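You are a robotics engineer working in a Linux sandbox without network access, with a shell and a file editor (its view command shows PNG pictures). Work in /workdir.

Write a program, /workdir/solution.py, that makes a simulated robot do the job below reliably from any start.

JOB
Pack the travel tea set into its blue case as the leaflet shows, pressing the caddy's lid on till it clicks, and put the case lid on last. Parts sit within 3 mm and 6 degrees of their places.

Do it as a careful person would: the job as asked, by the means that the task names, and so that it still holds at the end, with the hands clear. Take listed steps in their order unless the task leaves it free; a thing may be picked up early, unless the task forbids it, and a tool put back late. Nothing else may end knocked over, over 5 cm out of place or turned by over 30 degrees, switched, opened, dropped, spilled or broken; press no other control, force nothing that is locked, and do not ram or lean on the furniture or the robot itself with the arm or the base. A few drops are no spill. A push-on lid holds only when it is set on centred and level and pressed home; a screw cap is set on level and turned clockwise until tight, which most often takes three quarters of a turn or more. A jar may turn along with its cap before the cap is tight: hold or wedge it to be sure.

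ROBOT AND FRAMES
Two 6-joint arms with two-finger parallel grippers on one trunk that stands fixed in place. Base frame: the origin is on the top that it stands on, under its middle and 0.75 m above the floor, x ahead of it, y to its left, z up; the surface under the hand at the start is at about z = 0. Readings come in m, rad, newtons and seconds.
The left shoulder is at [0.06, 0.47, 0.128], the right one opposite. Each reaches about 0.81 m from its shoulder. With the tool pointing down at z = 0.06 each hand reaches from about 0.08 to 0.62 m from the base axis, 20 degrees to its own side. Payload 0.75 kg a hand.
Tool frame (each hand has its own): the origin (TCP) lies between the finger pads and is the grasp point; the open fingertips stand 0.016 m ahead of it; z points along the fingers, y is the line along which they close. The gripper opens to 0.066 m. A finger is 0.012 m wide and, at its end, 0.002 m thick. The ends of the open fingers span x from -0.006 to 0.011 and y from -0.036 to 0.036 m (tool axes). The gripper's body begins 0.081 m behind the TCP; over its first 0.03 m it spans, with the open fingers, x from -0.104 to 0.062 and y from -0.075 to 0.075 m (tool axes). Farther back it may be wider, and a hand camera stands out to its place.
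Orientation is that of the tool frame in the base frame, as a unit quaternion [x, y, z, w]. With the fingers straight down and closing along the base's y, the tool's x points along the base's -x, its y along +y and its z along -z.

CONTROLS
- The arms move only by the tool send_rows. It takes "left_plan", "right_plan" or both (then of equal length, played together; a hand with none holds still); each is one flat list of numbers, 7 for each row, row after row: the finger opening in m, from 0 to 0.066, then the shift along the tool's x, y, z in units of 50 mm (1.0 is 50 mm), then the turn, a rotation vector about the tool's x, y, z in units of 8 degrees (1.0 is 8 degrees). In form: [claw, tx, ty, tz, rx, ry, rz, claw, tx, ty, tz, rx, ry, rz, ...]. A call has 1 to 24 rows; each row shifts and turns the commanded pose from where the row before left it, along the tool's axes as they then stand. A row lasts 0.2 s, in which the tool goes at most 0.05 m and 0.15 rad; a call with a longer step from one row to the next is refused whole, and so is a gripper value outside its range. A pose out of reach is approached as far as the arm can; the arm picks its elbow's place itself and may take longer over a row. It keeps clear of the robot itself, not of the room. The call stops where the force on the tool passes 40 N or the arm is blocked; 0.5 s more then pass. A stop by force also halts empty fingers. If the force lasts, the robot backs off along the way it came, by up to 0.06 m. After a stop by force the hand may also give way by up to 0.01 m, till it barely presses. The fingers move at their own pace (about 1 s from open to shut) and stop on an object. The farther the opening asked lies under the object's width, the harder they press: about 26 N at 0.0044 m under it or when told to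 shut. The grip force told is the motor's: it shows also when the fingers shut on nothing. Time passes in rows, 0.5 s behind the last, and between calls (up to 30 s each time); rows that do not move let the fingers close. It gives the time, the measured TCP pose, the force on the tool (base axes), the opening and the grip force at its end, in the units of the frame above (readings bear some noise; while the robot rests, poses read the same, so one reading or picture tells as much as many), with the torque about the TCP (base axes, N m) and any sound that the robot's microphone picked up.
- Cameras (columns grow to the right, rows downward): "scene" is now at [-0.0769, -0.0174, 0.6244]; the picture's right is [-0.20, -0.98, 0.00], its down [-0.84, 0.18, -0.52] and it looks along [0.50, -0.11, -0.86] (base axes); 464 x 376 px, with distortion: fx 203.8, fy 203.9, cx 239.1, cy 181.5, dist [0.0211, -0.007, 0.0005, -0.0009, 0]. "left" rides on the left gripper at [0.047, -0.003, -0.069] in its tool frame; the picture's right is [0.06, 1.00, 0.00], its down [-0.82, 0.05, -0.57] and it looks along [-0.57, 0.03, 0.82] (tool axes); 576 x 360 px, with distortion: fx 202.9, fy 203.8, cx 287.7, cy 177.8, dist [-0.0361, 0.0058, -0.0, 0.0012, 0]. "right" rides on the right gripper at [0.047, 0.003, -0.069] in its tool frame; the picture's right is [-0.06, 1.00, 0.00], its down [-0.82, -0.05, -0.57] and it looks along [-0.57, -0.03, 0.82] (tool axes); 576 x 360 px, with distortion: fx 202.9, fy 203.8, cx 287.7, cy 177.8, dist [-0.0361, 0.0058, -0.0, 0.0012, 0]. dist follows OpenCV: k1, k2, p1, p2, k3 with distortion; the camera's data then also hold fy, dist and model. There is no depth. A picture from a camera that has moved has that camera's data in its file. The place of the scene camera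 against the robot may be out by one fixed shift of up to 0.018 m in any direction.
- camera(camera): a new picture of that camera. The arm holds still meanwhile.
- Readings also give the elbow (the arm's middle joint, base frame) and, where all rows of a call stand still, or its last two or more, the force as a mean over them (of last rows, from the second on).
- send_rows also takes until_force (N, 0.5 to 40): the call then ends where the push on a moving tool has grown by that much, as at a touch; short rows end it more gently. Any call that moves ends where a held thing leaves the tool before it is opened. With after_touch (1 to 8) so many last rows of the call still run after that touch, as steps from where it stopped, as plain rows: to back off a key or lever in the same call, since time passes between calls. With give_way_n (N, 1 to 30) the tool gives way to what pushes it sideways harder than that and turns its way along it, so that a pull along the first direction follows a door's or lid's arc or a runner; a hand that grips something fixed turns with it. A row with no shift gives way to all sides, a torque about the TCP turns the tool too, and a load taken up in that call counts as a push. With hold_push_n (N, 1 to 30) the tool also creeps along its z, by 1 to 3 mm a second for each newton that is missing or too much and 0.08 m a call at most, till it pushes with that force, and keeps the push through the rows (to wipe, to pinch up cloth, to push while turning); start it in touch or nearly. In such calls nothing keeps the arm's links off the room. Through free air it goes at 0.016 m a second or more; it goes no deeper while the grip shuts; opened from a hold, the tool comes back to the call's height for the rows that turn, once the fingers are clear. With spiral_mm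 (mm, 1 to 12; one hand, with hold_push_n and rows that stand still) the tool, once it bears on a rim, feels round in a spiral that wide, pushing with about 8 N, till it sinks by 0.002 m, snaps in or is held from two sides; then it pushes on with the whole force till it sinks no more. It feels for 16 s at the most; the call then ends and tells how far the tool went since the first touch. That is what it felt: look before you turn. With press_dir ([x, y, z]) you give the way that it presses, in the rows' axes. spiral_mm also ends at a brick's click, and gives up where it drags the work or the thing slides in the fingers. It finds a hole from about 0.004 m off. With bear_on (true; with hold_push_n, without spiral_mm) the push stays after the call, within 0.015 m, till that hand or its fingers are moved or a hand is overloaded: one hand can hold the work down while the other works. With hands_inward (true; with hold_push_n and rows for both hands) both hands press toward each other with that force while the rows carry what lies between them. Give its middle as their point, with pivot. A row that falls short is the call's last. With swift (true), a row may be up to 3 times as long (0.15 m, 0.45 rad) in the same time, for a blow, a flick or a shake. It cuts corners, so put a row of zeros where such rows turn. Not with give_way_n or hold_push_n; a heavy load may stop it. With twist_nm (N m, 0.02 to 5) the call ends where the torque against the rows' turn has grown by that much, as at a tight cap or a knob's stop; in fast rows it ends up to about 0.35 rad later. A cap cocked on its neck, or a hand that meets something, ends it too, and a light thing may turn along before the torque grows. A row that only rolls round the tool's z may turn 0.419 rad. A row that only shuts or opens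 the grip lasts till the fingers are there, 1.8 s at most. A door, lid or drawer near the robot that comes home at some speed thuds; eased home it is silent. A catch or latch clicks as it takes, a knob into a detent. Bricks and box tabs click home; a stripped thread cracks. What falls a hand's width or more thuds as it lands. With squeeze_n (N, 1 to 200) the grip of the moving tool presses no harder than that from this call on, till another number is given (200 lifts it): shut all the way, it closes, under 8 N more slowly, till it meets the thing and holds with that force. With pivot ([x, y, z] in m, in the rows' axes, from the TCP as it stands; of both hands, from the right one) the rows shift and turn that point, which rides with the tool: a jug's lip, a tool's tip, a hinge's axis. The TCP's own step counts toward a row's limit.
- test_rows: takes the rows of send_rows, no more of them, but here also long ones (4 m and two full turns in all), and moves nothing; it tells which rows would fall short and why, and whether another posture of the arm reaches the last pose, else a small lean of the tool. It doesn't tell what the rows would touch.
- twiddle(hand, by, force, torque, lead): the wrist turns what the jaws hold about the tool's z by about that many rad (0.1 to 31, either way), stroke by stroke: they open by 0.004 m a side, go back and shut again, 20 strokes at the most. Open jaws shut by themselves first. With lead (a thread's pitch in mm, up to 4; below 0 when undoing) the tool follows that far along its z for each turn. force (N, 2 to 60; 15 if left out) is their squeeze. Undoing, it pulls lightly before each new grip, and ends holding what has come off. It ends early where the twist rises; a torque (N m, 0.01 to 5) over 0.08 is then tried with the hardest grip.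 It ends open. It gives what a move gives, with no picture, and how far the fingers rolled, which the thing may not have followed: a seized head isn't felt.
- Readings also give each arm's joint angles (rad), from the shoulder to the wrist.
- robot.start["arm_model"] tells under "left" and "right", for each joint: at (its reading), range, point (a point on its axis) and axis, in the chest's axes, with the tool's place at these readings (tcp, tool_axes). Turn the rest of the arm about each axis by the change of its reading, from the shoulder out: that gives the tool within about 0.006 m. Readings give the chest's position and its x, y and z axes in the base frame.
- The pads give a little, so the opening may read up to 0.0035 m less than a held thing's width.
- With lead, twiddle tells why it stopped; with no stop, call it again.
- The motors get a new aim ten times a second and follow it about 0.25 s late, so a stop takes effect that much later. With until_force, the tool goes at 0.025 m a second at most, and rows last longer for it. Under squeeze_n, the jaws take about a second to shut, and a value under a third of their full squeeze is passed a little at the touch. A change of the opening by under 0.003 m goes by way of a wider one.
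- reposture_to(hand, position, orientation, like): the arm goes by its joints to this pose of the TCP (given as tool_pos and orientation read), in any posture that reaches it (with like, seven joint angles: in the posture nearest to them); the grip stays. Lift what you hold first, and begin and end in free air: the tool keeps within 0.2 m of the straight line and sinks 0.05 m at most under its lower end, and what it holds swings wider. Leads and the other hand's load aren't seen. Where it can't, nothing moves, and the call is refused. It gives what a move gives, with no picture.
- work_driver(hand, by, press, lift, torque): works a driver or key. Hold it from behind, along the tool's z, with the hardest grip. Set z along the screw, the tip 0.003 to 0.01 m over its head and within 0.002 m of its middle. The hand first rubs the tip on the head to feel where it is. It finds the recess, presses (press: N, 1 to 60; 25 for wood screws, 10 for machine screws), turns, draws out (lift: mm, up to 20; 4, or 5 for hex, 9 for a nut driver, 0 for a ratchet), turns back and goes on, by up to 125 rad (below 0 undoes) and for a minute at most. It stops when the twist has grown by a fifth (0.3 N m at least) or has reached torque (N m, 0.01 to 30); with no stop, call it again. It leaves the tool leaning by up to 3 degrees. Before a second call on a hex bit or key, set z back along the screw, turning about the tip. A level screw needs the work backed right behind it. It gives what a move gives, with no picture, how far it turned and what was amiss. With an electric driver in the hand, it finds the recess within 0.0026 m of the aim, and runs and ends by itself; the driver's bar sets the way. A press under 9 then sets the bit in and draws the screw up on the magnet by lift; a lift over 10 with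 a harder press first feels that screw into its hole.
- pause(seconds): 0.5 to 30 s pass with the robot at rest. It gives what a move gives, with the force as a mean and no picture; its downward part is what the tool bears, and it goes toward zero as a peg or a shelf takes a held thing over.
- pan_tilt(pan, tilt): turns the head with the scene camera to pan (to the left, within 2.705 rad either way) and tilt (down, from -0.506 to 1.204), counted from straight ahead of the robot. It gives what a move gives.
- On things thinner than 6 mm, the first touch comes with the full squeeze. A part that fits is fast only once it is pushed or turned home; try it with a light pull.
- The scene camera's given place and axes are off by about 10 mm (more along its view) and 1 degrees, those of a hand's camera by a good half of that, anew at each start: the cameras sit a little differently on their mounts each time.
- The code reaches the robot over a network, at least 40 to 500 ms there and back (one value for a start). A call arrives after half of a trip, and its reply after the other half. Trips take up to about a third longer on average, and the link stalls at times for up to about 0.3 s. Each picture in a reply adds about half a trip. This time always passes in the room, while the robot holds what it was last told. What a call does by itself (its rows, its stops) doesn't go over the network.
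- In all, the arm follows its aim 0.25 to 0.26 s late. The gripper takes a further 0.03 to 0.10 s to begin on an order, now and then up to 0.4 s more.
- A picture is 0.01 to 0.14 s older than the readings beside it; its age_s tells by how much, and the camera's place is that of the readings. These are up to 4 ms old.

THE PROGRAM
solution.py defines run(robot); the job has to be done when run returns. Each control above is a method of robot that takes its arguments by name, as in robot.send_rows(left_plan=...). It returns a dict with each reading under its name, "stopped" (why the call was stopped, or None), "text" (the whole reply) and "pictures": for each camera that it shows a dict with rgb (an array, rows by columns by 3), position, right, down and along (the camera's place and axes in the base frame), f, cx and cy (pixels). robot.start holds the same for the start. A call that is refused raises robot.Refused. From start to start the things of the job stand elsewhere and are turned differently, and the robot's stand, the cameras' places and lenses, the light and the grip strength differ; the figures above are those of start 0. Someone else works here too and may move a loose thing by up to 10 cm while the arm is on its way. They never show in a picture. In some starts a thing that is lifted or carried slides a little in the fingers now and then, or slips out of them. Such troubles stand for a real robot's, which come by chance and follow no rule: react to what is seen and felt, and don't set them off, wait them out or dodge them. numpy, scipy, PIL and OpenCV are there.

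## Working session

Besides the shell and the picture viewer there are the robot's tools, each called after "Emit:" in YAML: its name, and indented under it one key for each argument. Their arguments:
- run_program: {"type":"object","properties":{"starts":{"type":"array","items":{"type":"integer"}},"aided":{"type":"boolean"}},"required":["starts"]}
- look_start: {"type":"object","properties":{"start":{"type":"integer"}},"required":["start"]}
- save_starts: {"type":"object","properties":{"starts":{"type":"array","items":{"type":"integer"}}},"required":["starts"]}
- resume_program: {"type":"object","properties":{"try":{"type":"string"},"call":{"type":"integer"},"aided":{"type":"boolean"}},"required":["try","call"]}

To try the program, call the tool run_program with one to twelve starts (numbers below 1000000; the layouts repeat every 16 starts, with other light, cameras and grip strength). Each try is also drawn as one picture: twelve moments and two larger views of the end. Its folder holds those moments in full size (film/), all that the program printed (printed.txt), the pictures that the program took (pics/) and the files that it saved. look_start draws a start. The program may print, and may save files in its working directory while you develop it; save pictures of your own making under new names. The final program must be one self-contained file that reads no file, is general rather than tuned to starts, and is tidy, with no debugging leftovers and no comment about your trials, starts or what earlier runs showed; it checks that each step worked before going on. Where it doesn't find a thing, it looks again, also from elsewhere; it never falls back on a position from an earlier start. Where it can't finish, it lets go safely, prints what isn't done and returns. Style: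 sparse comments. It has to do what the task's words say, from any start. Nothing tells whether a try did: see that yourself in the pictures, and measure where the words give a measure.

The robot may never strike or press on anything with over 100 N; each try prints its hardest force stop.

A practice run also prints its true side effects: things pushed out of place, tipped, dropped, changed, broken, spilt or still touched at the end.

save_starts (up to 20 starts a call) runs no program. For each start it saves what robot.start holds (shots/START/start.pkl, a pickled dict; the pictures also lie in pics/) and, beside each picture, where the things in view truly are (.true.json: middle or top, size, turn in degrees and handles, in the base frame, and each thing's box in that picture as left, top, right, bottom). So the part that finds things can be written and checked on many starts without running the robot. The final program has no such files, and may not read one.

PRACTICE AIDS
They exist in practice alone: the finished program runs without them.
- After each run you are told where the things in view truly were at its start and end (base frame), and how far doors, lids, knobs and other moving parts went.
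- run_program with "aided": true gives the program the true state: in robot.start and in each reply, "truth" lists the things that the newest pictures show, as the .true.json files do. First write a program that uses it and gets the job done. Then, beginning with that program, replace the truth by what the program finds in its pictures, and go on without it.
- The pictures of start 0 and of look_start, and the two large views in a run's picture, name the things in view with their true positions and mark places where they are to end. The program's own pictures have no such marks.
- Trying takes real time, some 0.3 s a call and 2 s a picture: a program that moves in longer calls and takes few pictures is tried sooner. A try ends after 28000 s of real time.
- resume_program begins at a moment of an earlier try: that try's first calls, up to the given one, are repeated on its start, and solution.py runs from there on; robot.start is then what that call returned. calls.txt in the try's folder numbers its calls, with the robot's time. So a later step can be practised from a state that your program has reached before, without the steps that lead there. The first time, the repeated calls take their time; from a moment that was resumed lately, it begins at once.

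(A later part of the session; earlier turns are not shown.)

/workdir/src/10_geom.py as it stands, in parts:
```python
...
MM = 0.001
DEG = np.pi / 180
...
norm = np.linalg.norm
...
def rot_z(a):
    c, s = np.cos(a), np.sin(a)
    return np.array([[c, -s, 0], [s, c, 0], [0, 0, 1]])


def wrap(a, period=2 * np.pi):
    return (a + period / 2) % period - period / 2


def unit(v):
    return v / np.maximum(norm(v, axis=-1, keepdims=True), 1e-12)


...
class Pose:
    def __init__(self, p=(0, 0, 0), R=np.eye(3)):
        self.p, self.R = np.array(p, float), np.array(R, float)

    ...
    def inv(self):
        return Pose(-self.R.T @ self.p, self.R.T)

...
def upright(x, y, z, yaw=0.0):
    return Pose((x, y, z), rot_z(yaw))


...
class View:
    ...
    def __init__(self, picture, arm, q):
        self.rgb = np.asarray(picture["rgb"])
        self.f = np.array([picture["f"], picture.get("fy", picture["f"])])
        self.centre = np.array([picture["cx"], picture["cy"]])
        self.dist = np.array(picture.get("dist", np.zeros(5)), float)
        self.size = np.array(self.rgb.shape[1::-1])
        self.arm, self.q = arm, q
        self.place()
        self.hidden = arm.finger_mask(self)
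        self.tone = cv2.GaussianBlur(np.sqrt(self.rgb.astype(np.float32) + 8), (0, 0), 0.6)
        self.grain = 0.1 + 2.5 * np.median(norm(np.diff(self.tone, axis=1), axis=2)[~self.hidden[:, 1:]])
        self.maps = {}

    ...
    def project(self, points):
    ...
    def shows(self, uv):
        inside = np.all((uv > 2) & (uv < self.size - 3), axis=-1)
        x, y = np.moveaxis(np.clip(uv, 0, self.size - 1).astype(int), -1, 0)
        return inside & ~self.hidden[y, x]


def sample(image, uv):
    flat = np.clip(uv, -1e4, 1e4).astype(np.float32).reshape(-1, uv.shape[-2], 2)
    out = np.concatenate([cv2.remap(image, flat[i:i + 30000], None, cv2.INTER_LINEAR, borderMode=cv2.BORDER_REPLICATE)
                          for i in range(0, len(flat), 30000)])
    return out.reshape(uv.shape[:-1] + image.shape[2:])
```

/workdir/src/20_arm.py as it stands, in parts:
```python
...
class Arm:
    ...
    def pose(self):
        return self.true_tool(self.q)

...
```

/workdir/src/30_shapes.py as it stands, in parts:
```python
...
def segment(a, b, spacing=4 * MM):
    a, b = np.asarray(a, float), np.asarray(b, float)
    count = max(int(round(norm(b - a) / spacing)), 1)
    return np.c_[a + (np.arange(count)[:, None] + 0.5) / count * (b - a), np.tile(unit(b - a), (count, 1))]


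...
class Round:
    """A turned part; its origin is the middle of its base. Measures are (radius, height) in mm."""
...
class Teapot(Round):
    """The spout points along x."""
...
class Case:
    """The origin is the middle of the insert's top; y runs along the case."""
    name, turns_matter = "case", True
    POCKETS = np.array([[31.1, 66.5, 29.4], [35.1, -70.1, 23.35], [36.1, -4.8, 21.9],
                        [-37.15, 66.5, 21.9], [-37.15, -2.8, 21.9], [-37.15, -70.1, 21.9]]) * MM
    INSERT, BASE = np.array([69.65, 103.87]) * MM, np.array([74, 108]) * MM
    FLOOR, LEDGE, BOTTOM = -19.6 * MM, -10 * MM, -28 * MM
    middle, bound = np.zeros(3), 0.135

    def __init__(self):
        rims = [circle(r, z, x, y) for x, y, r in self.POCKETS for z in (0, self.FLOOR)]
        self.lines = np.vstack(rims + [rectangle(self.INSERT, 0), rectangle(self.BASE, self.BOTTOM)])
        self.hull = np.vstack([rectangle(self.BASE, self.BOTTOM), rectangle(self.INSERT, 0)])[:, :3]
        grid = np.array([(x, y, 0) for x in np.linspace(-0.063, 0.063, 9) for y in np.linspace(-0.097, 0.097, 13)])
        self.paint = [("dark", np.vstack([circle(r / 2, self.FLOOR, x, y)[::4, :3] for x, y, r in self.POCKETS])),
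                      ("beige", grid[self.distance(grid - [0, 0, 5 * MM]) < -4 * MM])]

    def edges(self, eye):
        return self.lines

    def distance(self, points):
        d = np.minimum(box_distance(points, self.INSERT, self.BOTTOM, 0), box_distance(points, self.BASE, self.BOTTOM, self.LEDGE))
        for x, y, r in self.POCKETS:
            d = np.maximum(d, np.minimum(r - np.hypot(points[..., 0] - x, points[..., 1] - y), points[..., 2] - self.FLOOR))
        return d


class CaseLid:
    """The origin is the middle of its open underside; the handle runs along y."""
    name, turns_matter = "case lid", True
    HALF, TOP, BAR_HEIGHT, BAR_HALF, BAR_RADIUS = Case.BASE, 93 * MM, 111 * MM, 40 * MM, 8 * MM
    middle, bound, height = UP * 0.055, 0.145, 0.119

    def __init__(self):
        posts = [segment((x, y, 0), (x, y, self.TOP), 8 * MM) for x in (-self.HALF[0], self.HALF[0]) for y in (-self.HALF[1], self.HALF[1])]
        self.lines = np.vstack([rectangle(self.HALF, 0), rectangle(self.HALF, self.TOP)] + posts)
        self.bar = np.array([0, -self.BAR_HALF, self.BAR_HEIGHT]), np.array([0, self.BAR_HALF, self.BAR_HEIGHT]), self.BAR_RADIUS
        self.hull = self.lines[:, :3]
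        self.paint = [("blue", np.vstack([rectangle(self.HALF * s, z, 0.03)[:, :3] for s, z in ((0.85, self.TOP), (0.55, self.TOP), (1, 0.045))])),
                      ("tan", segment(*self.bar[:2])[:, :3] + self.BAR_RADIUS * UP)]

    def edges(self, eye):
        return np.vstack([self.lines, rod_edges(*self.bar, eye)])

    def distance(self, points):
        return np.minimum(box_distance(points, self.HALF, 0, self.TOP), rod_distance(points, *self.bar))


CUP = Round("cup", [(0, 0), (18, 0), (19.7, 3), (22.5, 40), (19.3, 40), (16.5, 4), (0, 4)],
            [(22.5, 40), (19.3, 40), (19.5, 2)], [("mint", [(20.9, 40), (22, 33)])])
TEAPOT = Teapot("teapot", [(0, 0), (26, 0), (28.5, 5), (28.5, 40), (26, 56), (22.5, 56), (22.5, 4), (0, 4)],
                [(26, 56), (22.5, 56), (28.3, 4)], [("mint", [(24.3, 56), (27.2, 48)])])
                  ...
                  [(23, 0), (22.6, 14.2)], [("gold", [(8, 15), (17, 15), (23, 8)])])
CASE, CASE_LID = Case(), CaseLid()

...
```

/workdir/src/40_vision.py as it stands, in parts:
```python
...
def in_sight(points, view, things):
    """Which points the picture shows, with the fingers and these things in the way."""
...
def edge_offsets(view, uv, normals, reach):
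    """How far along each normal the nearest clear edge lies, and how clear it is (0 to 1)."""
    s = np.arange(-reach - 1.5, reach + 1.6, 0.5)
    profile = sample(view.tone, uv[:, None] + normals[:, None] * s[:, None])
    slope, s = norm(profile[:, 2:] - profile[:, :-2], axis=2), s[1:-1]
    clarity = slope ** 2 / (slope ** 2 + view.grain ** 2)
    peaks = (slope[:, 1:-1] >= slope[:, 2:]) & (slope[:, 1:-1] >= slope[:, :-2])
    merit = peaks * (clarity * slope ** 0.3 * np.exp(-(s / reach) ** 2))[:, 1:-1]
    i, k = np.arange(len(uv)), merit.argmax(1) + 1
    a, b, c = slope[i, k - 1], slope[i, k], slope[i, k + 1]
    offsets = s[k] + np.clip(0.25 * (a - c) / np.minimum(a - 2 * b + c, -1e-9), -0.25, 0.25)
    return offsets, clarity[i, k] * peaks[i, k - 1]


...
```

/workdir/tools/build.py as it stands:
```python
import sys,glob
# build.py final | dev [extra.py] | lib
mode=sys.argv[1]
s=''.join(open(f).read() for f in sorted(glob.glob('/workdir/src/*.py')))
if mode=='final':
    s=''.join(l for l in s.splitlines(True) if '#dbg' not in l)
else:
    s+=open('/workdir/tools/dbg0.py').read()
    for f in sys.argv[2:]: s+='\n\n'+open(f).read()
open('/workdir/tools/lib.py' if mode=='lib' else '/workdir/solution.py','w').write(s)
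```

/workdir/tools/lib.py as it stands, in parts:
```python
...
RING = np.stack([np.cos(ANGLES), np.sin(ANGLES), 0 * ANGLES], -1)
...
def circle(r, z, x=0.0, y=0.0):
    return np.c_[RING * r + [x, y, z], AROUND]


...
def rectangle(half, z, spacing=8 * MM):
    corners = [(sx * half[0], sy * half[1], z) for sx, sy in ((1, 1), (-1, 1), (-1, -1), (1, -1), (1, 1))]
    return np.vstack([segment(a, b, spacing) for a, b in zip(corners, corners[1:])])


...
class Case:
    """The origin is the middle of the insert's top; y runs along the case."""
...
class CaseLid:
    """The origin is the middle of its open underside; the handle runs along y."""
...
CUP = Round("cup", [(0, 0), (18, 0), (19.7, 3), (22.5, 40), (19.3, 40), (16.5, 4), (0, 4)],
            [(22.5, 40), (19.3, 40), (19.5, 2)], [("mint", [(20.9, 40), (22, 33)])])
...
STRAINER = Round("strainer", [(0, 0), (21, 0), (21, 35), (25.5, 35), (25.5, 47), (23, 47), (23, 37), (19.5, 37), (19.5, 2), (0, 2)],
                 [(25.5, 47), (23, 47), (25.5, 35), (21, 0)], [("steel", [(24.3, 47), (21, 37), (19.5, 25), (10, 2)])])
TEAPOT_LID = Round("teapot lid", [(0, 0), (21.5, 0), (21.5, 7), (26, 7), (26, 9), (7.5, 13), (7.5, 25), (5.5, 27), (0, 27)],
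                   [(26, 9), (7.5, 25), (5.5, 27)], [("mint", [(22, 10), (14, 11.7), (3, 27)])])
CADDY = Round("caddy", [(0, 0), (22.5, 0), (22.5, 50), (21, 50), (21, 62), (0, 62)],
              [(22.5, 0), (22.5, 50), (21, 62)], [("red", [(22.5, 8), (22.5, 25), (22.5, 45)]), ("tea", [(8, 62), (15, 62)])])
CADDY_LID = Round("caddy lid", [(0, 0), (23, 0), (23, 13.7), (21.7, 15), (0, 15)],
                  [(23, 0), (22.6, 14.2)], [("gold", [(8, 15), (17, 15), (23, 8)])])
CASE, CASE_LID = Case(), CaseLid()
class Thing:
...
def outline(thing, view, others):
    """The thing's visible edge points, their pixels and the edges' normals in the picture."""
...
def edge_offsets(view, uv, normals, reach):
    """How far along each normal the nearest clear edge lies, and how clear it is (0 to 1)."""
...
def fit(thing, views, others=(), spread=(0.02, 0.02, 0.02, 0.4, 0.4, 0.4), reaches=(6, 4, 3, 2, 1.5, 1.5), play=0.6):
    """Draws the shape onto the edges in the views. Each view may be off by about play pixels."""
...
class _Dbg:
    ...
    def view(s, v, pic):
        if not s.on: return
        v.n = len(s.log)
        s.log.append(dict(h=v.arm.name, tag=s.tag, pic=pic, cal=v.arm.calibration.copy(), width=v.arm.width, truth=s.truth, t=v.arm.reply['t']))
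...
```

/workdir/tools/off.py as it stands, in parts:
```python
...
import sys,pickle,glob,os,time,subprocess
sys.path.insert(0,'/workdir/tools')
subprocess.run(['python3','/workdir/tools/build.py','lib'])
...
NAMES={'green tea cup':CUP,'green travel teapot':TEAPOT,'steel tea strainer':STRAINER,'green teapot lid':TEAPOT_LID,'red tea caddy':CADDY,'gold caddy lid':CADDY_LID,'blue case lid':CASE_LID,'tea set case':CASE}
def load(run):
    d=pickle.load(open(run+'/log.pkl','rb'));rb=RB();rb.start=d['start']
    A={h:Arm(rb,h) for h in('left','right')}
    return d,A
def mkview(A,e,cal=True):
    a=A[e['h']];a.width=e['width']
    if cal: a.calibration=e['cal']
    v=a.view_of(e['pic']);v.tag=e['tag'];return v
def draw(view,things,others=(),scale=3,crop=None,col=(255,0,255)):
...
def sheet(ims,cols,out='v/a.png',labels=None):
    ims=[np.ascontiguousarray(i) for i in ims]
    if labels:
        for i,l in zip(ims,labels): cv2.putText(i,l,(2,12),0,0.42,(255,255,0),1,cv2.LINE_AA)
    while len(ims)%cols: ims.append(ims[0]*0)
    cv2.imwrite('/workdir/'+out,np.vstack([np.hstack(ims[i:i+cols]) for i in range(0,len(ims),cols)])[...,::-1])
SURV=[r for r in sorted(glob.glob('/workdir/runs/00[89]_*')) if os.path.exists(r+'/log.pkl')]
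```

```bash
cd /workdir && cat >> tools/off.py <<'E'
def survey(r):
    d,A=load(r);cal,p,yaw=pickle.load(open('/workdir/tools/survcal.pkl','rb'))[os.path.abspath(r)]
    for h in A: A[h].calibration=cal[h]
    V=[mkview(A,e,False) for e in d['log']];case=upright(*p,yaw)
    tr=[t for t in d['start']['truth'] if t['name']=='tea set case'][0]['centre'];W=case@upright(tr[0],tr[1],0.037).inv()
    return d,A,V,Thing(CASE,case),W
E
cat > /tmp/t3.py <<'E'
import sys;sys.path.insert(0,'/workdir/tools')
from off import *
np.set_printoptions(precision=2,suppress=True,linewidth=220)
for r in SURV:
    d,A,V,case,W=survey(r);line=r[-8:]
    for h in A:
      for ex in (0.5,1,2.2):
        o=[];sc=[];z=[]
        for v in V:
            if v.arm.name!=h: continue
            v.tone=cv2.GaussianBlur(((v.rgb.astype(np.float32)+(8 if ex<1 else 0))/100)**ex*5/ex,(0,0),0.6)
            t=fit(case,[v],reaches=(3,2,1.5,1.5),play=0.01)
            if t.score<.4 or t.support<150: continue
            P,uv,n=outline(t,v,[]);off,cl=edge_offsets(v,uv,n,1.5);L=t.pose.inv()(P)
            m=(abs(L[:,2])<1e-4)&(abs(L[:,0])<.069)&(abs(L[:,1])<.103)&(cl>.5)
            o.append(np.mean(off[m]));sc.append(t.score);z.append(t.pose.p[2]-.037)
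        line+=' | %.2f %.2f %.1f'%(np.mean(o),np.mean(sc),np.mean(z)*1000)
      line+='  ||'
    print(line)
E
python3 /tmp/t3.py
```

```text
_start17 | -0.14 0.80 -0.0 | -0.01 0.79 -0.1 | 0.24 0.57 -0.1  || | -0.02 0.83 -0.0 | 0.08 0.78 0.1 | 0.28 0.58 0.2  ||
_start34 | 0.09 0.82 -0.0 | 0.15 0.77 0.0 | 0.30 0.56 -0.1  || | -0.36 0.64 -0.6 | -0.17 0.69 -0.3 | 0.26 0.53 0.5  ||
_start51 | -0.05 0.82 0.0 | 0.05 0.80 -0.0 | 0.23 0.65 -0.1  || | -0.38 0.66 -0.4 | -0.18 0.74 -0.2 | 0.24 0.60 0.1  ||
_start70 | -0.02 0.81 -0.2 | 0.08 0.78 -0.2 | 0.27 0.61 -0.3  || | -0.13 0.78 -0.3 | 0.00 0.77 0.0 | 0.27 0.58 0.6  ||
start105 | -0.25 0.73 0.1 | -0.11 0.77 -0.1 | 0.20 0.61 -0.6  || | -0.13 0.79 -0.0 | 0.00 0.78 0.0 | 0.27 0.59 0.1  ||
start139 | 0.02 0.81 -0.1 | 0.10 0.78 -0.0 | 0.28 0.61 0.0  || | -0.18 0.76 -0.5 | -0.03 0.76 -0.3 | 0.26 0.58 -0.0  ||
start156 | -0.09 0.81 -0.1 | 0.01 0.80 -0.2 | 0.21 0.65 -0.1  || | -0.45 0.59 -0.4 | -0.24 0.69 -0.1 | 0.23 0.58 0.2  ||
start173 | 0.09 0.79 -0.0 | 0.15 0.76 0.0 | 0.31 0.61 0.1  || | -0.37 0.62 -0.4 | -0.18 0.69 -0.0 | 0.26 0.55 0.4  ||
start190 | -0.17 0.78 0.0 | -0.03 0.79 -0.1 | 0.24 0.60 -0.5  || | -0.00 0.80 -0.2 | 0.10 0.75 -0.1 | 0.31 0.54 -0.1  ||
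start207 | -0.15 0.76 -0.1 | -0.04 0.77 -0.1 | 0.17 0.64 -0.2  || | -0.27 0.73 -0.6 | -0.10 0.76 -0.2 | 0.23 0.60 0.4  ||
_start36 | -0.34 0.65 -0.1 | -0.16 0.69 0.1 | 0.28 0.49 0.1  || | 0.01 0.81 -0.3 | 0.10 0.76 -0.2 | 0.29 0.56 0.0  ||
_start88 | -0.19 0.78 -0.1 | -0.06 0.80 -0.1 | 0.22 0.64 -0.1  || | -0.11 0.81 -0.1 | 0.02 0.78 0.0 | 0.27 0.58 0.3  ||
```

```bash
cd /workdir && python3 - <<'E'
p='/workdir/src/10_geom.py';s=open(p).read()
s=s.replace('''        self.tone = cv2.GaussianBlur(np.sqrt(self.rgb.astype(np.float32) + 8), (0, 0), 0.6)
        self.grain = 0.1 + 2.5 * np.median(norm(np.diff(self.tone, axis=1), axis=2)[~self.hidden[:, 1:]])
''','''        self.light = cv2.GaussianBlur(((self.rgb.astype(np.float32) + 10) / 100) ** 2.2, (0, 0), 0.6)
        self.grain = 0.03 + 2.5 * np.median(steepness(self.light[:, :-1], self.light[:, 1:])[1][~self.hidden[:, 1:]])
''').replace('''def sample(image''','''def steepness(a, b):
    """The step in light between two samples, plain and weighed against their brightness."""
    step = norm(a - b, axis=-1)
    return step, step / (a + b).mean(-1) ** 0.75


def sample(image''')
open(p,'w').write(s)
p='/workdir/src/40_vision.py';s=open(p).read()
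s=s.replace('''    profile = sample(view.tone, uv[:, None] + normals[:, None] * s[:, None])
    slope, s = norm(profile[:, 2:] - profile[:, :-2], axis=2), s[1:-1]
    clarity = slope ** 2 / (slope ** 2 + view.grain ** 2)
''','''    profile = sample(view.light, uv[:, None] + normals[:, None] * s[:, None])
    (slope, contrast), s = steepness(profile[:, 2:], profile[:, :-2]), s[1:-1]
    clarity = contrast ** 2 / (contrast ** 2 + view.grain ** 2)
''').replace("clarity * slope ** 0.3","clarity * contrast ** 0.3")
open(p,'w').write(s)
E
cat > /tmp/t3.py <<'E'
import sys;sys.path.insert(0,'/workdir/tools')
from off import *
np.set_printoptions(precision=2,suppress=True,linewidth=220)
D=[survey(r) for r in SURV[::2]]
g=np.r_[Case.POCKETS.ravel(),Case.FLOOR,Case.INSERT,Case.BASE]
def setg(g):
    Case.POCKETS=g[:18].reshape(6,3);Case.FLOOR=g[18];Case.INSERT=g[19:21];Case.BASE=g[21:23];CASE.__init__()
def lines(g):
    return np.vstack([circle(r,z,x,y) for x,y,r in g[:18].reshape(6,3) for z in(0,g[18])]+[rectangle(g[19:21],0),rectangle(g[21:23],-.028)])
for it in range(4):
    H=np.eye(23)*1e3;b=np.zeros(23);sc=[];H[21,21]=H[22,22]=1e5
    dL=np.array([(lines(g+e*1e-6)-lines(g))[:,:3]/1e-6 for e in np.eye(23)])
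    for d,A,V,case,W in D:
        for v in V:
            if v.tag!='low': continue
            t=fit(case,[v],reaches=(3,2,1.5,1.5),play=0.01)
            if t.score<.4 or t.support<150: continue
            sc.append(t.score)
            seen=in_sight(t.pose(CASE.lines[:,:3]),v,[t]);P,uv,n=outline(t,v,[]);off,cl=edge_offsets(v,uv,n,1.5)
            gain=np.stack([((v.project(P+1e-5*e)-uv)*n).sum(1)/1e-5 for e in np.eye(3)],-1)
            Jx=np.c_[gain,np.cross(P-t.middle,gain)];Jg=np.einsum('knj,nj->nk',dL[:,seen]@t.pose.R.T,gain);w=cl/(1+(off/.4)**2)
            Ai=np.linalg.inv(Jx.T*w@Jx+np.diag([1e6]*3+[1e4]*3)*0.3);B=Jx.T*w@Jg;H+=Jg.T*w@Jg-B.T@Ai@B;b+=Jg.T*w@off-B.T@Ai@(Jx.T*w@off)
    dg=np.linalg.solve(H,b);g=g+dg;setg(g);print(np.mean(sc).round(3),v.grain,g*1000)
E
python3 /tmp/t3.py
```

```text
Traceback (most recent call last):
  File "/tmp/t3.py", line 12, in <module>
    dL=np.array([(lines(g+e*1e-6)-lines(g))[:,:3]/1e-6 for e in np.eye(23)])
                  ~~~~~~~~~~~~~~~^~~~~~~~~
ValueError: operands could not be broadcast together with shapes (658,6) (656,6) 
```

```bash
cd /workdir && sed -i 's/count = max(int(round(norm(b - a) \/ spacing)), 1)/count = int(norm(b - a) \/ spacing + 0.77) or 1/' src/30_shapes.py && python3 /tmp/t3.py
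```

```text
0.653 0.073272094 [ 31.14  66.35  29.59  35.09 -70.06  23.61  36.11  -4.88  22.12 -37.09  66.33  22.14 -37.07  -2.87  22.14 -37.08 -70.06  22.13 -19.17  69.45 103.64  74.04 108.  ]
0.798 0.073272094 [ 31.16  66.33  29.66  35.11 -70.07  23.67  36.12  -4.9   22.17 -37.07  66.31  22.2  -37.05  -2.89  22.2  -37.07 -70.07  22.19 -19.09  69.42 103.61  74.04 108.  ]
0.807 0.073272094 [ 31.16  66.33  29.68  35.11 -70.08  23.68  36.13  -4.91  22.19 -37.07  66.31  22.22 -37.05  -2.88  22.21 -37.07 -70.07  22.21 -19.07  69.42 103.62  74.04 108.  ]
0.807 0.073272094 [ 31.17  66.33  29.69  35.12 -70.09  23.69  36.14  -4.91  22.19 -37.07  66.32  22.23 -37.05  -2.89  22.22 -37.08 -70.08  22.21 -19.07  69.42 103.63  74.05 108.  ]
```

```bash
cd /workdir && python3 - <<'E'
p='/workdir/src/30_shapes.py';s=open(p).read()
a=s.index("    POCKETS = np");b=s.index("    middle, bound = np.zeros(3)")
s=s[:a]+'''    POCKETS = np.array([[31.2, 66.3, 29.7], [35.1, -70.1, 23.7], [36.1, -4.9, 22.2],
                        [-37.1, 66.3, 22.2], [-37.1, -2.9, 22.2], [-37.1, -70.1, 22.2]]) * MM
    INSERT, BASE = np.array([69.4, 103.6]) * MM, np.array([74, 108]) * MM
    FLOOR, LEDGE, BOTTOM = -19 * MM, -10 * MM, -28 * MM
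'''+s[b:]
open(p,'w').write(s)
E
python3 /tmp/t2.py | head -9
cat >> tools/off.py <<'E'
def truths(T,W,upright_only=False):
    out=[]
    for t in T:
        s=NAMES.get(t['name'])
        if s is None or s is CASE or (upright_only and t['tilt']>1): continue
        yaw=t['yaw']*DEG+(np.pi/2 if s is CASE_LID else 0);p=np.array(t['centre'],float)
        if s is TEAPOT: p=p-0.0065*rot_z(yaw)[:,0]
        p[2]=t['foot_top_z'][0] if t['tilt']<2 else p[2]-s.height/2
        o=Thing(s,W@upright(*p,yaw));o.tilt=t['tilt'];out.append(o)
    return out
E
cat > /tmp/t4.py <<'E'
import sys;sys.path.insert(0,'/workdir/tools')
from off import *
np.set_printoptions(precision=1,suppress=True,linewidth=220)
R={};ims={}
for r in SURV:
    d,A,V,case,W=survey(r);T=truths(d['start']['truth'],W)
    for t in T:
        if t.tilt>1: continue
        oth=[o for o in T if o is not t]+[case]
        vs=[v for v in V if v.shows(v.project(t.middle)) and norm(v.pose.p-t.middle)<0.42]
        if not vs: print('unseen',r,t.shape.name);continue
        f=fit(t,vs,oth,reaches=(3,2,1.5,1.5))
        R.setdefault(t.shape.name,[]).append(np.r_[(f.middle-t.middle)*1000,f.pose.tilt/DEG,wrap(f.pose.yaw-t.pose.yaw)/DEG,f.score*100,len(vs)])
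        for v in vs: ims.setdefault(t.shape.name,[]).append((norm(v.pose.p-t.middle),draw(v,[f],oth,4,crop=280)))
for k,x in R.items(): x=np.array(x);print(k,len(x),x.mean(0),x.std(0),x[:,5].min().round())
sheet([i for k in ims for _,i in sorted(ims[k],key=lambda a:a[0])[:3]],6)
E
python3 /tmp/t4.py
```

```text
_start17 11 12 case [1.1 0.7] -0.22 res [0.3 0.3 0.4 0.3 0.3 0.2] 0.9 3.9s
     [-4.   2.7 -7.3 23.6 -6.3 25.2] [-2.4  3.1  4.9] [  4.8 -13.5  -2.6] [-0.9  3.5  1.4] [-4.3  5.4  1.8]
     [-17.9  -1.2   2.3  77.3   3.   37.5] [ 5.6 -2.3  6.9] [-2.9  0.1  3.5] [ 0.9 -3.5  1. ] [ 1.6 -2.5 -7.3]
_start34 13 13 case [-1.5 -1.5] -0.19 res [0.3 0.2 0.3 0.2 0.4 0.1] 0.7 3.7s
     [  8.    0.9  -1.7 -29.1   0.3  32.8] [ 4.6 -0.7  1.7] [ 3.1 -1.3 -2.7] [ 0.  -0.5  1.4] [-2.2  2.1 -3.5]
     [  8.6   0.9   6.3 -43.4   3.6  28.7] [ 3.9  3.3 -5.5] [-0.7 -2.6  2. ] [-0.   0.5  1.1] [-4.  -5.7  3.7]
_start51 12 13 case [1.  1.5] 0.15 res [0.3 0.4 0.4 0.3 0.4 0.2] 0.8 3.7s
     [  1.    6.6  -4.2 -14.5   2.4   6.2] [ 5.1 -2.6 -7.5] [ 1.9 -2.6 -0.2] [-0.6  1.2  1.7] [-1.9 -2.5 -0.4]
     [ -7.5   1.1  -6.   41.   -1.8 -42.2] [ 0.9  1.5 -8.3] [ -6.8 -10.5  -3.6] [ 0.6 -1.2  1.6] [-5.3 -3.1 -3.3]
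cup 39 [-0.1 -0.2  0.4  0.8  0.  60.7  5.1] [0.4 0.5 0.4 0.7 0.  4.1 1.7] 53.0
teapot 11 [ 0.1  0.7  0.7  0.7 -0.4 52.9  5. ] [0.4 0.5 0.4 0.2 1.2 3.  0.9] 49.0
strainer 12 [ 0.3  0.1  0.6  1.  -0.  45.2  5.8] [0.5 0.4 0.4 0.5 0.  3.1 1.4] 39.0
teapot lid 8 [-0.   0.3  0.6  0.9  0.  54.2  4.8] [0.2 0.2 0.2 0.4 0.  2.4 1.6] 51.0
caddy 10 [-0.1 -0.4 -1.5  1.2 -0.  44.9  5.6] [0.6 0.6 1.  0.7 0.  2.4 1. ] 41.0
case lid 12 [-0.2 -0.8 -6.4  0.6 -0.1 55.9  2.3] [0.3 0.4 0.8 0.4 0.3 9.1 0.8] 39.0
caddy lid 10 [-0.3 -0.  -0.9  3.3  0.  51.3  4.9] [0.9 0.6 2.3 2.  0.  3.7 1.6] 41.0
```

View /workdir/v/a.png

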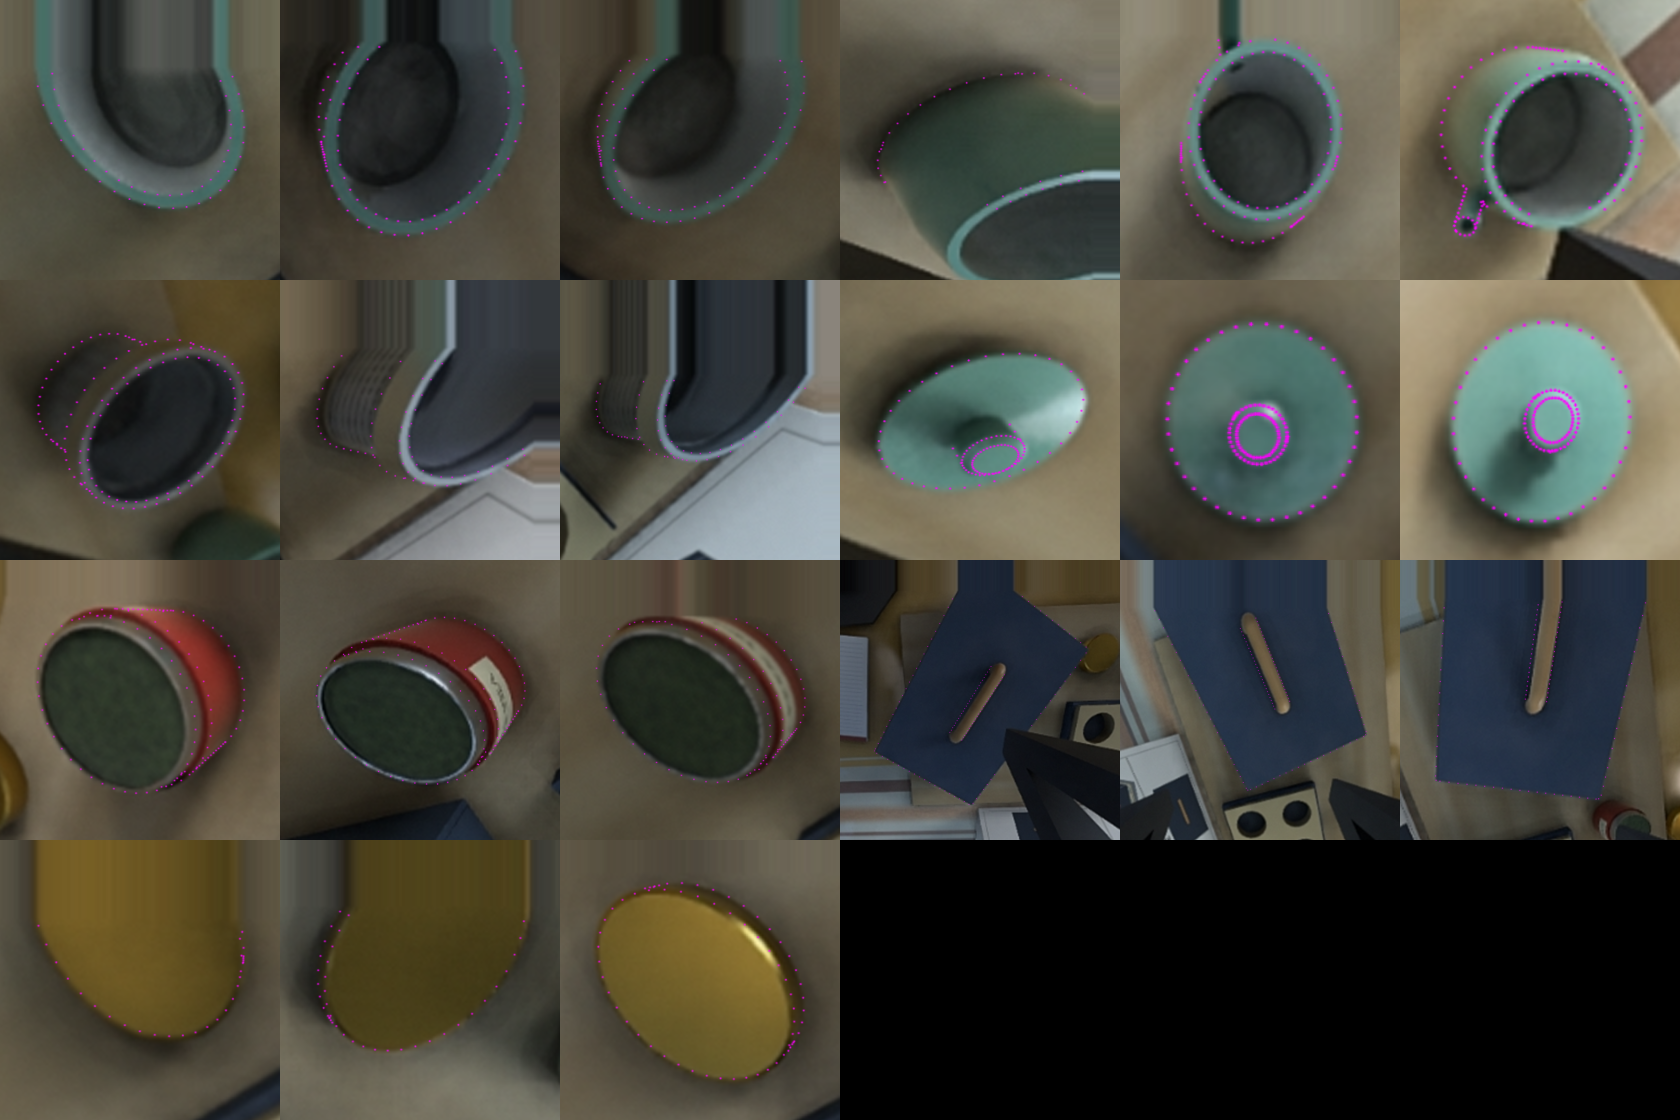

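```bash
cd /workdir && cat > /tmp/t5.py <<'E'
import sys;sys.path.insert(0,'/workdir/tools')
from off import *
np.set_printoptions(precision=1,suppress=True,linewidth=220)
RINGS={CUP:[(22.5,40),(19.3,40),(19.5,2),(16.5,4)],TEAPOT:[(26,56),(22.5,56),(28.3,4),(22.5,4),(28.5,40)],STRAINER:[(25.5,47),(23,47),(25.5,35),(21,0),(19.5,37),(23,37)],
 TEAPOT_LID:[(26,9),(7.5,25),(5.5,27),(7.5,13),(26,7)],CADDY:[(22.5,0),(22.5,50),(21,62),(21,50),(19.8,62)],CADDY_LID:[(23,0),(23,13.7),(21.7,15)]}
I=[]
for r in SURV:
    d,A,V,case,W=survey(r);T=truths(d['start']['truth'],W)
    for t in T:
        if t.tilt>1 or t.shape is CASE_LID: continue
        oth=[o for o in T if o is not t]+[case]
        for v in V:
            if v.shows(v.project(t.middle)) and norm(v.pose.p-t.middle)<0.26:
                f=fit(t,[v],oth,spread=(.001,.001,1e-4,1e-3,1e-3,.1),reaches=(2,1.5),play=.05)
                if f.score>.35: I.append((f,v,oth))
for s,rings in RINGS.items():
    print(s.name,sum(f.shape is s for f,_,_ in I))
    for r,z in rings:
        g=np.array([r,z])*MM
        for it in range(3):
            Js=[];O=[];Wt=[]
            for f,v,oth in I:
                if f.shape is not s: continue
                E=circle(*g);P=f.pose(E[:,:3]);m=in_sight(f.pose(circle(r*MM,z*MM)[:,:3]),v,[f]+oth)
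                if m.sum()<2: continue
                P=P[m];uv=v.project(P);a=unit(v.project(P+1e-4*E[m,3:]@f.pose.R.T)-uv);n=np.c_[-a[:,1],a[:,0]]
                off,cl=edge_offsets(v,uv,n,1.5);gain=np.stack([((v.project(P+1e-5*e)-uv)*n).sum(1)/1e-5 for e in np.eye(3)],-1)
                Js.append(np.c_[(gain*(RING[m]@f.pose.R.T)).sum(1),gain[:,2]]);O.append(off);Wt.append(cl)
            J=np.vstack(Js);O=np.concatenate(O);w0=np.concatenate(Wt);w=w0/(1+(O/.5)**2)
            g=g+np.linalg.solve(J.T*w@J+np.eye(2)*1e6,J.T*w@O)
        print('   ',(r,z),'->',g*1000,'n',len(O),'hit %.2f'%np.mean(w0*np.exp(-(O/.6)**2)))
E
python3 /tmp/t5.py
cat > /tmp/t6.py <<'E'
import sys;sys.path.insert(0,'/workdir/tools')
from off import *
# side-rectified look at the case lid
ims=[]
for r in SURV:
    d,A,V,case,W=survey(r);T=truths(d['start']['truth'],W);t=[o for o in T if o.shape is CASE_LID][0]
    for v in V:
        e=t.pose.inv()(v.pose.p)-[0,0,.1];el=np.degrees(np.arctan2(e[2],abs(e[0])))
        if v.shows(v.project(t.pose(np.array([[0,-.05,.11],[0,.05,.11]])))).all() and norm(e)<.33: ims.append((el+norm(e)*60,t,v))
ims.sort(key=lambda a:a[0]);out=[]
for el,t,v in ims[:6]:
    y,z=np.meshgrid(np.arange(-70,70,.25),np.arange(130,70,-.25));P=t.pose(np.stack([0*y,y,z],-1)*MM)
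    im=sample(v.rgb,v.project(P));im=np.clip(im*1.6,0,255).astype(np.uint8);im[::40,::4]=255;im[::4,::40]=255;out.append(im)
sheet(out,3)
E
python3 /tmp/t6.py
```

```text
cup 30
    (22.5, 40) -> [22.5 40.2] n 826 hit 0.80
    (19.3, 40) -> [19.4 40.1] n 849 hit 0.79
    (19.5, 2) -> [19.9  2.2] n 445 hit 0.35
    (16.5, 4) -> [15.9  3.8] n 421 hit 0.13
teapot 0Traceback (most recent call last):
  File "/tmp/t5.py", line 29, in <module>
    J=np.vstack(Js);O=np.concatenate(O);w0=np.concatenate(Wt);w=w0/(1+(O/.5)**2)
    return _nx.concatenate(arrs, 0, dtype=dtype, casting=casting)
           ~~~~~~~~~~~~~~~^^^^^^^^^^^^^^^^^^^^^^^^^^^^^^^^^^^^^^^
ValueError: need at least one array to concatenate
```

View /workdir/v/a.png

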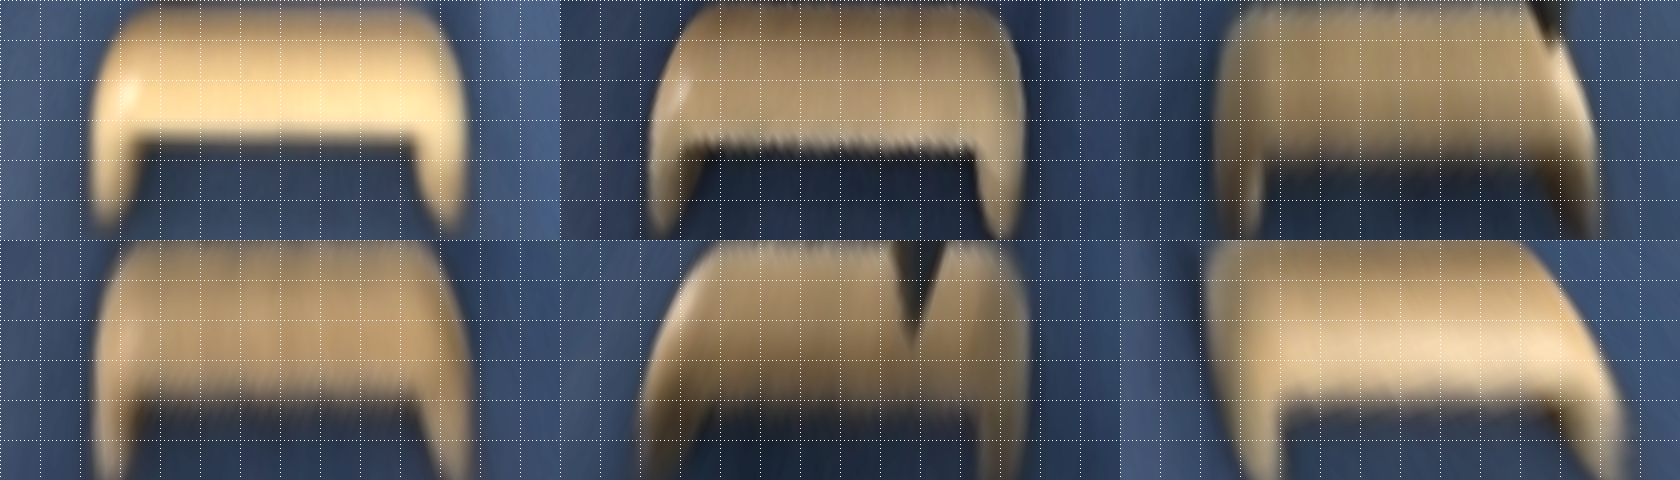

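```bash
cd /workdir && sed -i 's/<0.26:/<(0.26 if t.shape is CUP else 0.33):/' /tmp/t5.py && python3 /tmp/t5.py | tail -n +6; cat > /tmp/t6.py <<'E'
import sys;sys.path.insert(0,'/workdir/tools')
from off import *
np.set_printoptions(precision=1,suppress=True,linewidth=220)
I=[]
for r in SURV[::2]:
    d,A,V,case,W=survey(r);T=truths(d['start']['truth'],W);t=[o for o in T if o.shape is CASE_LID][0]
    I.append((t,[v for v in V if v.shows(v.project(t.middle)) and norm(v.pose.p-t.middle)<.4]))
def ev(top,bh,br):
    CaseLid.TOP,CaseLid.BAR_HEIGHT,CaseLid.BAR_RADIUS=top*MM,bh*MM,br*MM;CaseLid.BAR_HALF=.036;CASE_LID.__init__()
    F=[fit(t,vs,reaches=(3,2,1.5)) for t,vs in I]
    print(top,bh,br,np.mean([f.score for f in F]).round(3),np.mean([f.pose.p-t.pose.p for f,(t,_) in zip(F,I)],0)*1000)
for top in(86,87,88): ev(top,113,6)
for bh,br in((112,6),(111,6),(112,5.5),(113,5.5),(112,6.5),(114,5)): ev(87,bh,br)
E
python3 /tmp/t6.py
```

```text
teapot 11
    (26, 56) -> [26.1 56.3] n 371 hit 0.65
    (22.5, 56) -> [22.8 56.2] n 379 hit 0.85
    (28.3, 4) -> [27.6  3.3] n 195 hit 0.36
    (22.5, 4) -> [22.3  3.6] n 167 hit 0.38
    (28.5, 40) -> [28.7 38.6] n 241 hit 0.25
strainer 26
    (25.5, 47) -> [25.6 46.9] n 954 hit 0.53
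    (23, 47) -> [23.3 47.2] n 964 hit 0.69
    (25.5, 35) -> [25.4 36. ] n 486 hit 0.53
    (21, 0) -> [20.2 -1.9] n 462 hit 0.22
    (19.5, 37) -> [20.4 38.2] n 678 hit 0.36
    (23, 37) -> [22.9 36.6] n 486 hit 0.32
teapot lid 9
    (26, 9) -> [26.   9.7] n 330 hit 0.85
    (7.5, 25) -> [ 7.9 25. ] n 360 hit 0.44
    (5.5, 27) -> [ 5.8 26.7] n 360 hit 0.55
    (7.5, 13) -> [ 7.  12.4] n 206 hit 0.49
    (26, 7) -> [26.   9.5] n 273 hit 0.87
caddy 22
    (22.5, 0) -> [22.4 -0. ] n 408 hit 0.52
    (22.5, 50) -> [22.7 51. ] n 524 hit 0.65
    (21, 62) -> [20.5 61.6] n 786 hit 0.44
    (21, 50) -> [20.4 49.4] n 399 hit 0.29
    (19.8, 62) -> [19.7 61.6] n 789 hit 0.42
caddy lid 14
    (23, 0) -> [23.  -0.2] n 257 hit 0.49
    (23, 13.7) -> [22.9 14. ] n 488 hit 0.55
    (21.7, 15) -> [22.  15.6] n 494 hit 0.52
86 113 6 0.72 [-0.2 -0.5  0.1]
87 113 6 0.726 [-0.2 -0.6 -0.8]
88 113 6 0.721 [-0.1 -0.7 -1.7]
87 112 6 0.725 [-0.1 -0.6 -0.7]
87 111 6 0.706 [-0.  -0.6 -0.4]
87 112 5.5 0.686 [-0.1 -0.6 -0.5]
87 113 5.5 0.695 [-0.1 -0.7 -0.7]
87 112 6.5 0.634 [-0.1 -0.5 -0.8]
87 114 5 0.593 [-0.  -0.7 -0.7]
```

```bash
cd /workdir && python3 - <<'E'
p='/workdir/src/30_shapes.py';s=open(p).read()
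s=s.replace("Case.BASE, 93 * MM, 111 * MM, 40 * MM, 8 * MM","Case.BASE, 86 * MM, 113 * MM, 38 * MM, 6 * MM")
a=s.index('CUP = Round(');b=s.index("CASE, CASE_LID =")
s=s[:a]+'''CUP = Round("cup", [(0, 0), (18, 0), (19.8, 2.5), (22.5, 40), (19.4, 40), (16.5, 4), (0, 4)],
            [(22.5, 40), (19.4, 40), (19.8, 2.3)], [("mint", [(20.9, 40), (22, 33)])])
TEAPOT = Teapot("teapot", [(0, 0), (26, 0), (28.4, 5), (28.5, 40), (26, 56), (22.7, 56), (22.5, 3.6), (0, 3.6)],
                [(26, 56), (22.7, 56), (27.8, 3.5)], [("mint", [(24.3, 56), (27.2, 48)])])
STRAINER = Round("strainer", [(0, 0), (21, 0), (21, 36), (25.5, 36), (25.5, 47), (23.2, 47), (23.2, 37), (20, 37), (20, 2), (0, 2)],
                 [(25.5, 47), (23.2, 47), (25.5, 36), (21, 0)], [("steel", [(24.3, 47), (21.5, 37), (20, 25), (10, 2)])])
TEAPOT_LID = Round("teapot lid", [(0, 0), (21.5, 0), (21.5, 7), (26, 7), (26, 9.5), (7, 12.5), (7.8, 25), (5.8, 27), (0, 27)],
                   [(26, 9.5), (7.8, 25), (5.8, 26.8)], [("mint", [(22, 10.2), (14, 11.4), (3, 27)])])
CADDY = Round("caddy", [(0, 0), (22.5, 0), (22.5, 50.5), (20.7, 50.5), (20.7, 62), (0, 62)],
              [(22.5, 0), (22.5, 50.5), (20.3, 61.8)], [("red", [(22.5, 8), (22.5, 25), (22.5, 45)]), ("tea", [(8, 62), (15, 62)])])
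CADDY_LID = Round("caddy lid", [(0, 0), (23, 0), (23, 14), (22, 15), (0, 15)],
                  [(23, 0), (22.6, 14.6)], [("gold", [(8, 15), (17, 15), (23, 8)])])
'''+s[b:]
open(p,'w').write(s)
E
cat > /tmp/t7.py <<'E'
import sys;sys.path.insert(0,'/workdir/tools')
from off import *
np.set_printoptions(precision=2,suppress=True,linewidth=220)
C={}
def lc(c): c=np.log(c+6.);return np.c_[c[:,0]-c[:,1],c[:,2]-c[:,1],c.mean(1)]
for r in SURV:
    d,A,V,case,W=survey(r);T=truths(d['start']['truth'],W)+[case];case.tilt=0
    ref={}
    for v in V:
        P=case.pose(CASE.paint[1][1]);m=in_sight(P,v,T)
        if m.sum()>30: ref.setdefault(v.arm.name,[]).append(np.median(lc(sample(v.rgb,v.project(P[m]))),0))
    print(r[-8:],[(np.mean(x,0),np.std(x,0)) for x in ref.values()])
    for v in V:
        r0=np.median(ref[v.arm.name],0)
        for t in T:
            if t.tilt>1: continue
            for col,P in t.shape.paint:
                P=t.pose(P);m=in_sight(P,v,T)
                if m.any(): C.setdefault(col,[]).append(lc(sample(v.rgb,v.project(P[m])))-r0)
        for col,P in(('board',case.pose(np.array([[x,y,-.028] for x in(-.17,-.13,-.1) for y in np.arange(-.25,.25,.03)]))),('table',np.array([[x,y,0] for x in(.06,.1,.13) for y in np.arange(-.25,.25,.03)]))):
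            m=in_sight(P,v,T)
            if m.any(): C.setdefault(col,[]).append(lc(sample(v.rgb,v.project(P[m])))-r0)
im=np.full((600,1200,3),255,np.uint8)
cols=dict(mint=(0,200,120),steel=(0,0,0),red=(255,0,0),tea=(0,90,0),gold=(255,160,0),blue=(0,0,255),tan=(200,100,200),dark=(90,90,160),beige=(150,150,0),board=(140,90,40),table=(230,230,0))
for k,x in C.items():
    x=np.vstack(x);print(k,len(x),np.percentile(x[:,0],[5,25,50,75,95]),np.percentile(x[:,1],[5,25,50,75,95]),np.percentile(x[:,2],[5,50,95]))
    for p in x[np.random.permutation(len(x))[:1500]]:
        cv2.circle(im,(int(240+p[0]*240),int(300-p[1]*240)),1,cols[k],-1);cv2.circle(im,(int(900+p[2]*140),int(300-p[1]*240)),1,cols[k],-1)
sheet([im],1)
E
python3 /tmp/t7.py | sed 's/array//g'
```

```text
_start17 [(([ 0.05, -0.21,  4.68]), ([0.  , 0.  , 0.04])), (([ 0.02, -0.19,  4.76]), ([0.  , 0.  , 0.02]))]
_start34 [(([ 0.  , -0.22,  4.6 ]), ([0.01, 0.01, 0.04])), (([ 0.  , -0.22,  4.53]), ([0.01, 0.01, 0.04]))]
_start51 [(([ 0.  , -0.16,  4.88]), ([0.  , 0.  , 0.05])), (([ 0.02, -0.18,  4.91]), ([0.  , 0.  , 0.08]))]
_start70 [(([ 0.08, -0.22,  4.7 ]), ([0.  , 0.  , 0.04])), (([ 0.04, -0.2 ,  4.76]), ([0.  , 0.  , 0.02]))]
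start105 [(([ 0.03, -0.21,  4.79]), ([0.  , 0.  , 0.08])), (([ 0.02, -0.21,  4.8 ]), ([0.  , 0.  , 0.04]))]
start139 [(([ 0.03, -0.19,  4.78]), ([0.  , 0.  , 0.04])), (([ 0.03, -0.2 ,  4.85]), ([0.  , 0.  , 0.05]))]
start156 [(([ 0.04, -0.21,  4.92]), ([0.  , 0.  , 0.05])), (([ 0.04, -0.22,  4.92]), ([0.  , 0.  , 0.04]))]
start173 [(([ 0.07, -0.24,  4.84]), ([0.  , 0.  , 0.07])), (([ 0.04, -0.23,  4.64]), ([0.  , 0.  , 0.07]))]
start190 [(([-0.01, -0.18,  4.76]), ([0.  , 0.  , 0.02])), (([ 0.03, -0.18,  4.64]), ([0.  , 0.  , 0.03]))]
start207 [(([ 0.07, -0.21,  5.03]), ([0.  , 0.  , 0.01])), (([ 0.03, -0.16,  4.93]), ([0.  , 0.  , 0.03]))]
_start36 [(([ 0.07, -0.25,  4.49]), ([0.01, 0.  , 0.07])), (([ 0.07, -0.23,  4.68]), ([0.01, 0.01, 0.06]))]
_start88 [(([ 0.05, -0.23,  4.82]), ([0.  , 0.  , 0.03])), (([ 0.03, -0.19,  4.78]), ([0.  , 0.  , 0.05]))]
mint 8341 [-0.41 -0.33 -0.27 -0.2  -0.07] [0.02 0.12 0.15 0.17 0.21] [-0.57 -0.07  0.42]
steel 3792 [-0.16 -0.12 -0.08 -0.05 -0.01] [0.1  0.18 0.23 0.27 0.31] [-1.07 -0.57  0.22]
dark 7118 [-0.27 -0.23 -0.2  -0.16 -0.01] [0.05 0.34 0.39 0.41 0.44] [-1.81 -1.37 -0.27]
beige 7613 [-0.01 -0.    0.    0.    0.01] [-0.01 -0.01  0.    0.01  0.01] [-0.12  0.    0.12]
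board 3330 [-0.01  0.01  0.03  0.04  0.06] [-0.03 -0.    0.02  0.03  0.06] [-0.59 -0.19  0.07]
gold 2425 [0.05 0.11 0.14 0.17 0.25] [-0.88 -0.67 -0.6  -0.52 -0.27] [-1.24 -0.65  0.27]
table 3006 [0.05 0.1  0.12 0.14 0.16] [-0.37 -0.32 -0.27 -0.2  -0.03] [-0.64 -0.28  0.09]
red 1466 [0.05 0.2  0.38 0.7  0.96] [-0.29 -0.05  0.    0.04  0.1 ] [-1.58 -0.82 -0.12]
tea 1645 [-0.26 -0.24 -0.22 -0.21 -0.17] [-0.07 -0.04 -0.02  0.01  0.06] [-1.1  -0.94 -0.67]
blue 1812 [-0.32 -0.29 -0.27 -0.25 -0.12] [0.28 0.46 0.48 0.49 0.51] [-1.16 -0.79 -0.59]
tan 603 [-0.13  0.02  0.13  0.14  0.17] [-0.12 -0.09 -0.07  0.1   0.29] [-1.26 -0.28 -0.05]
```

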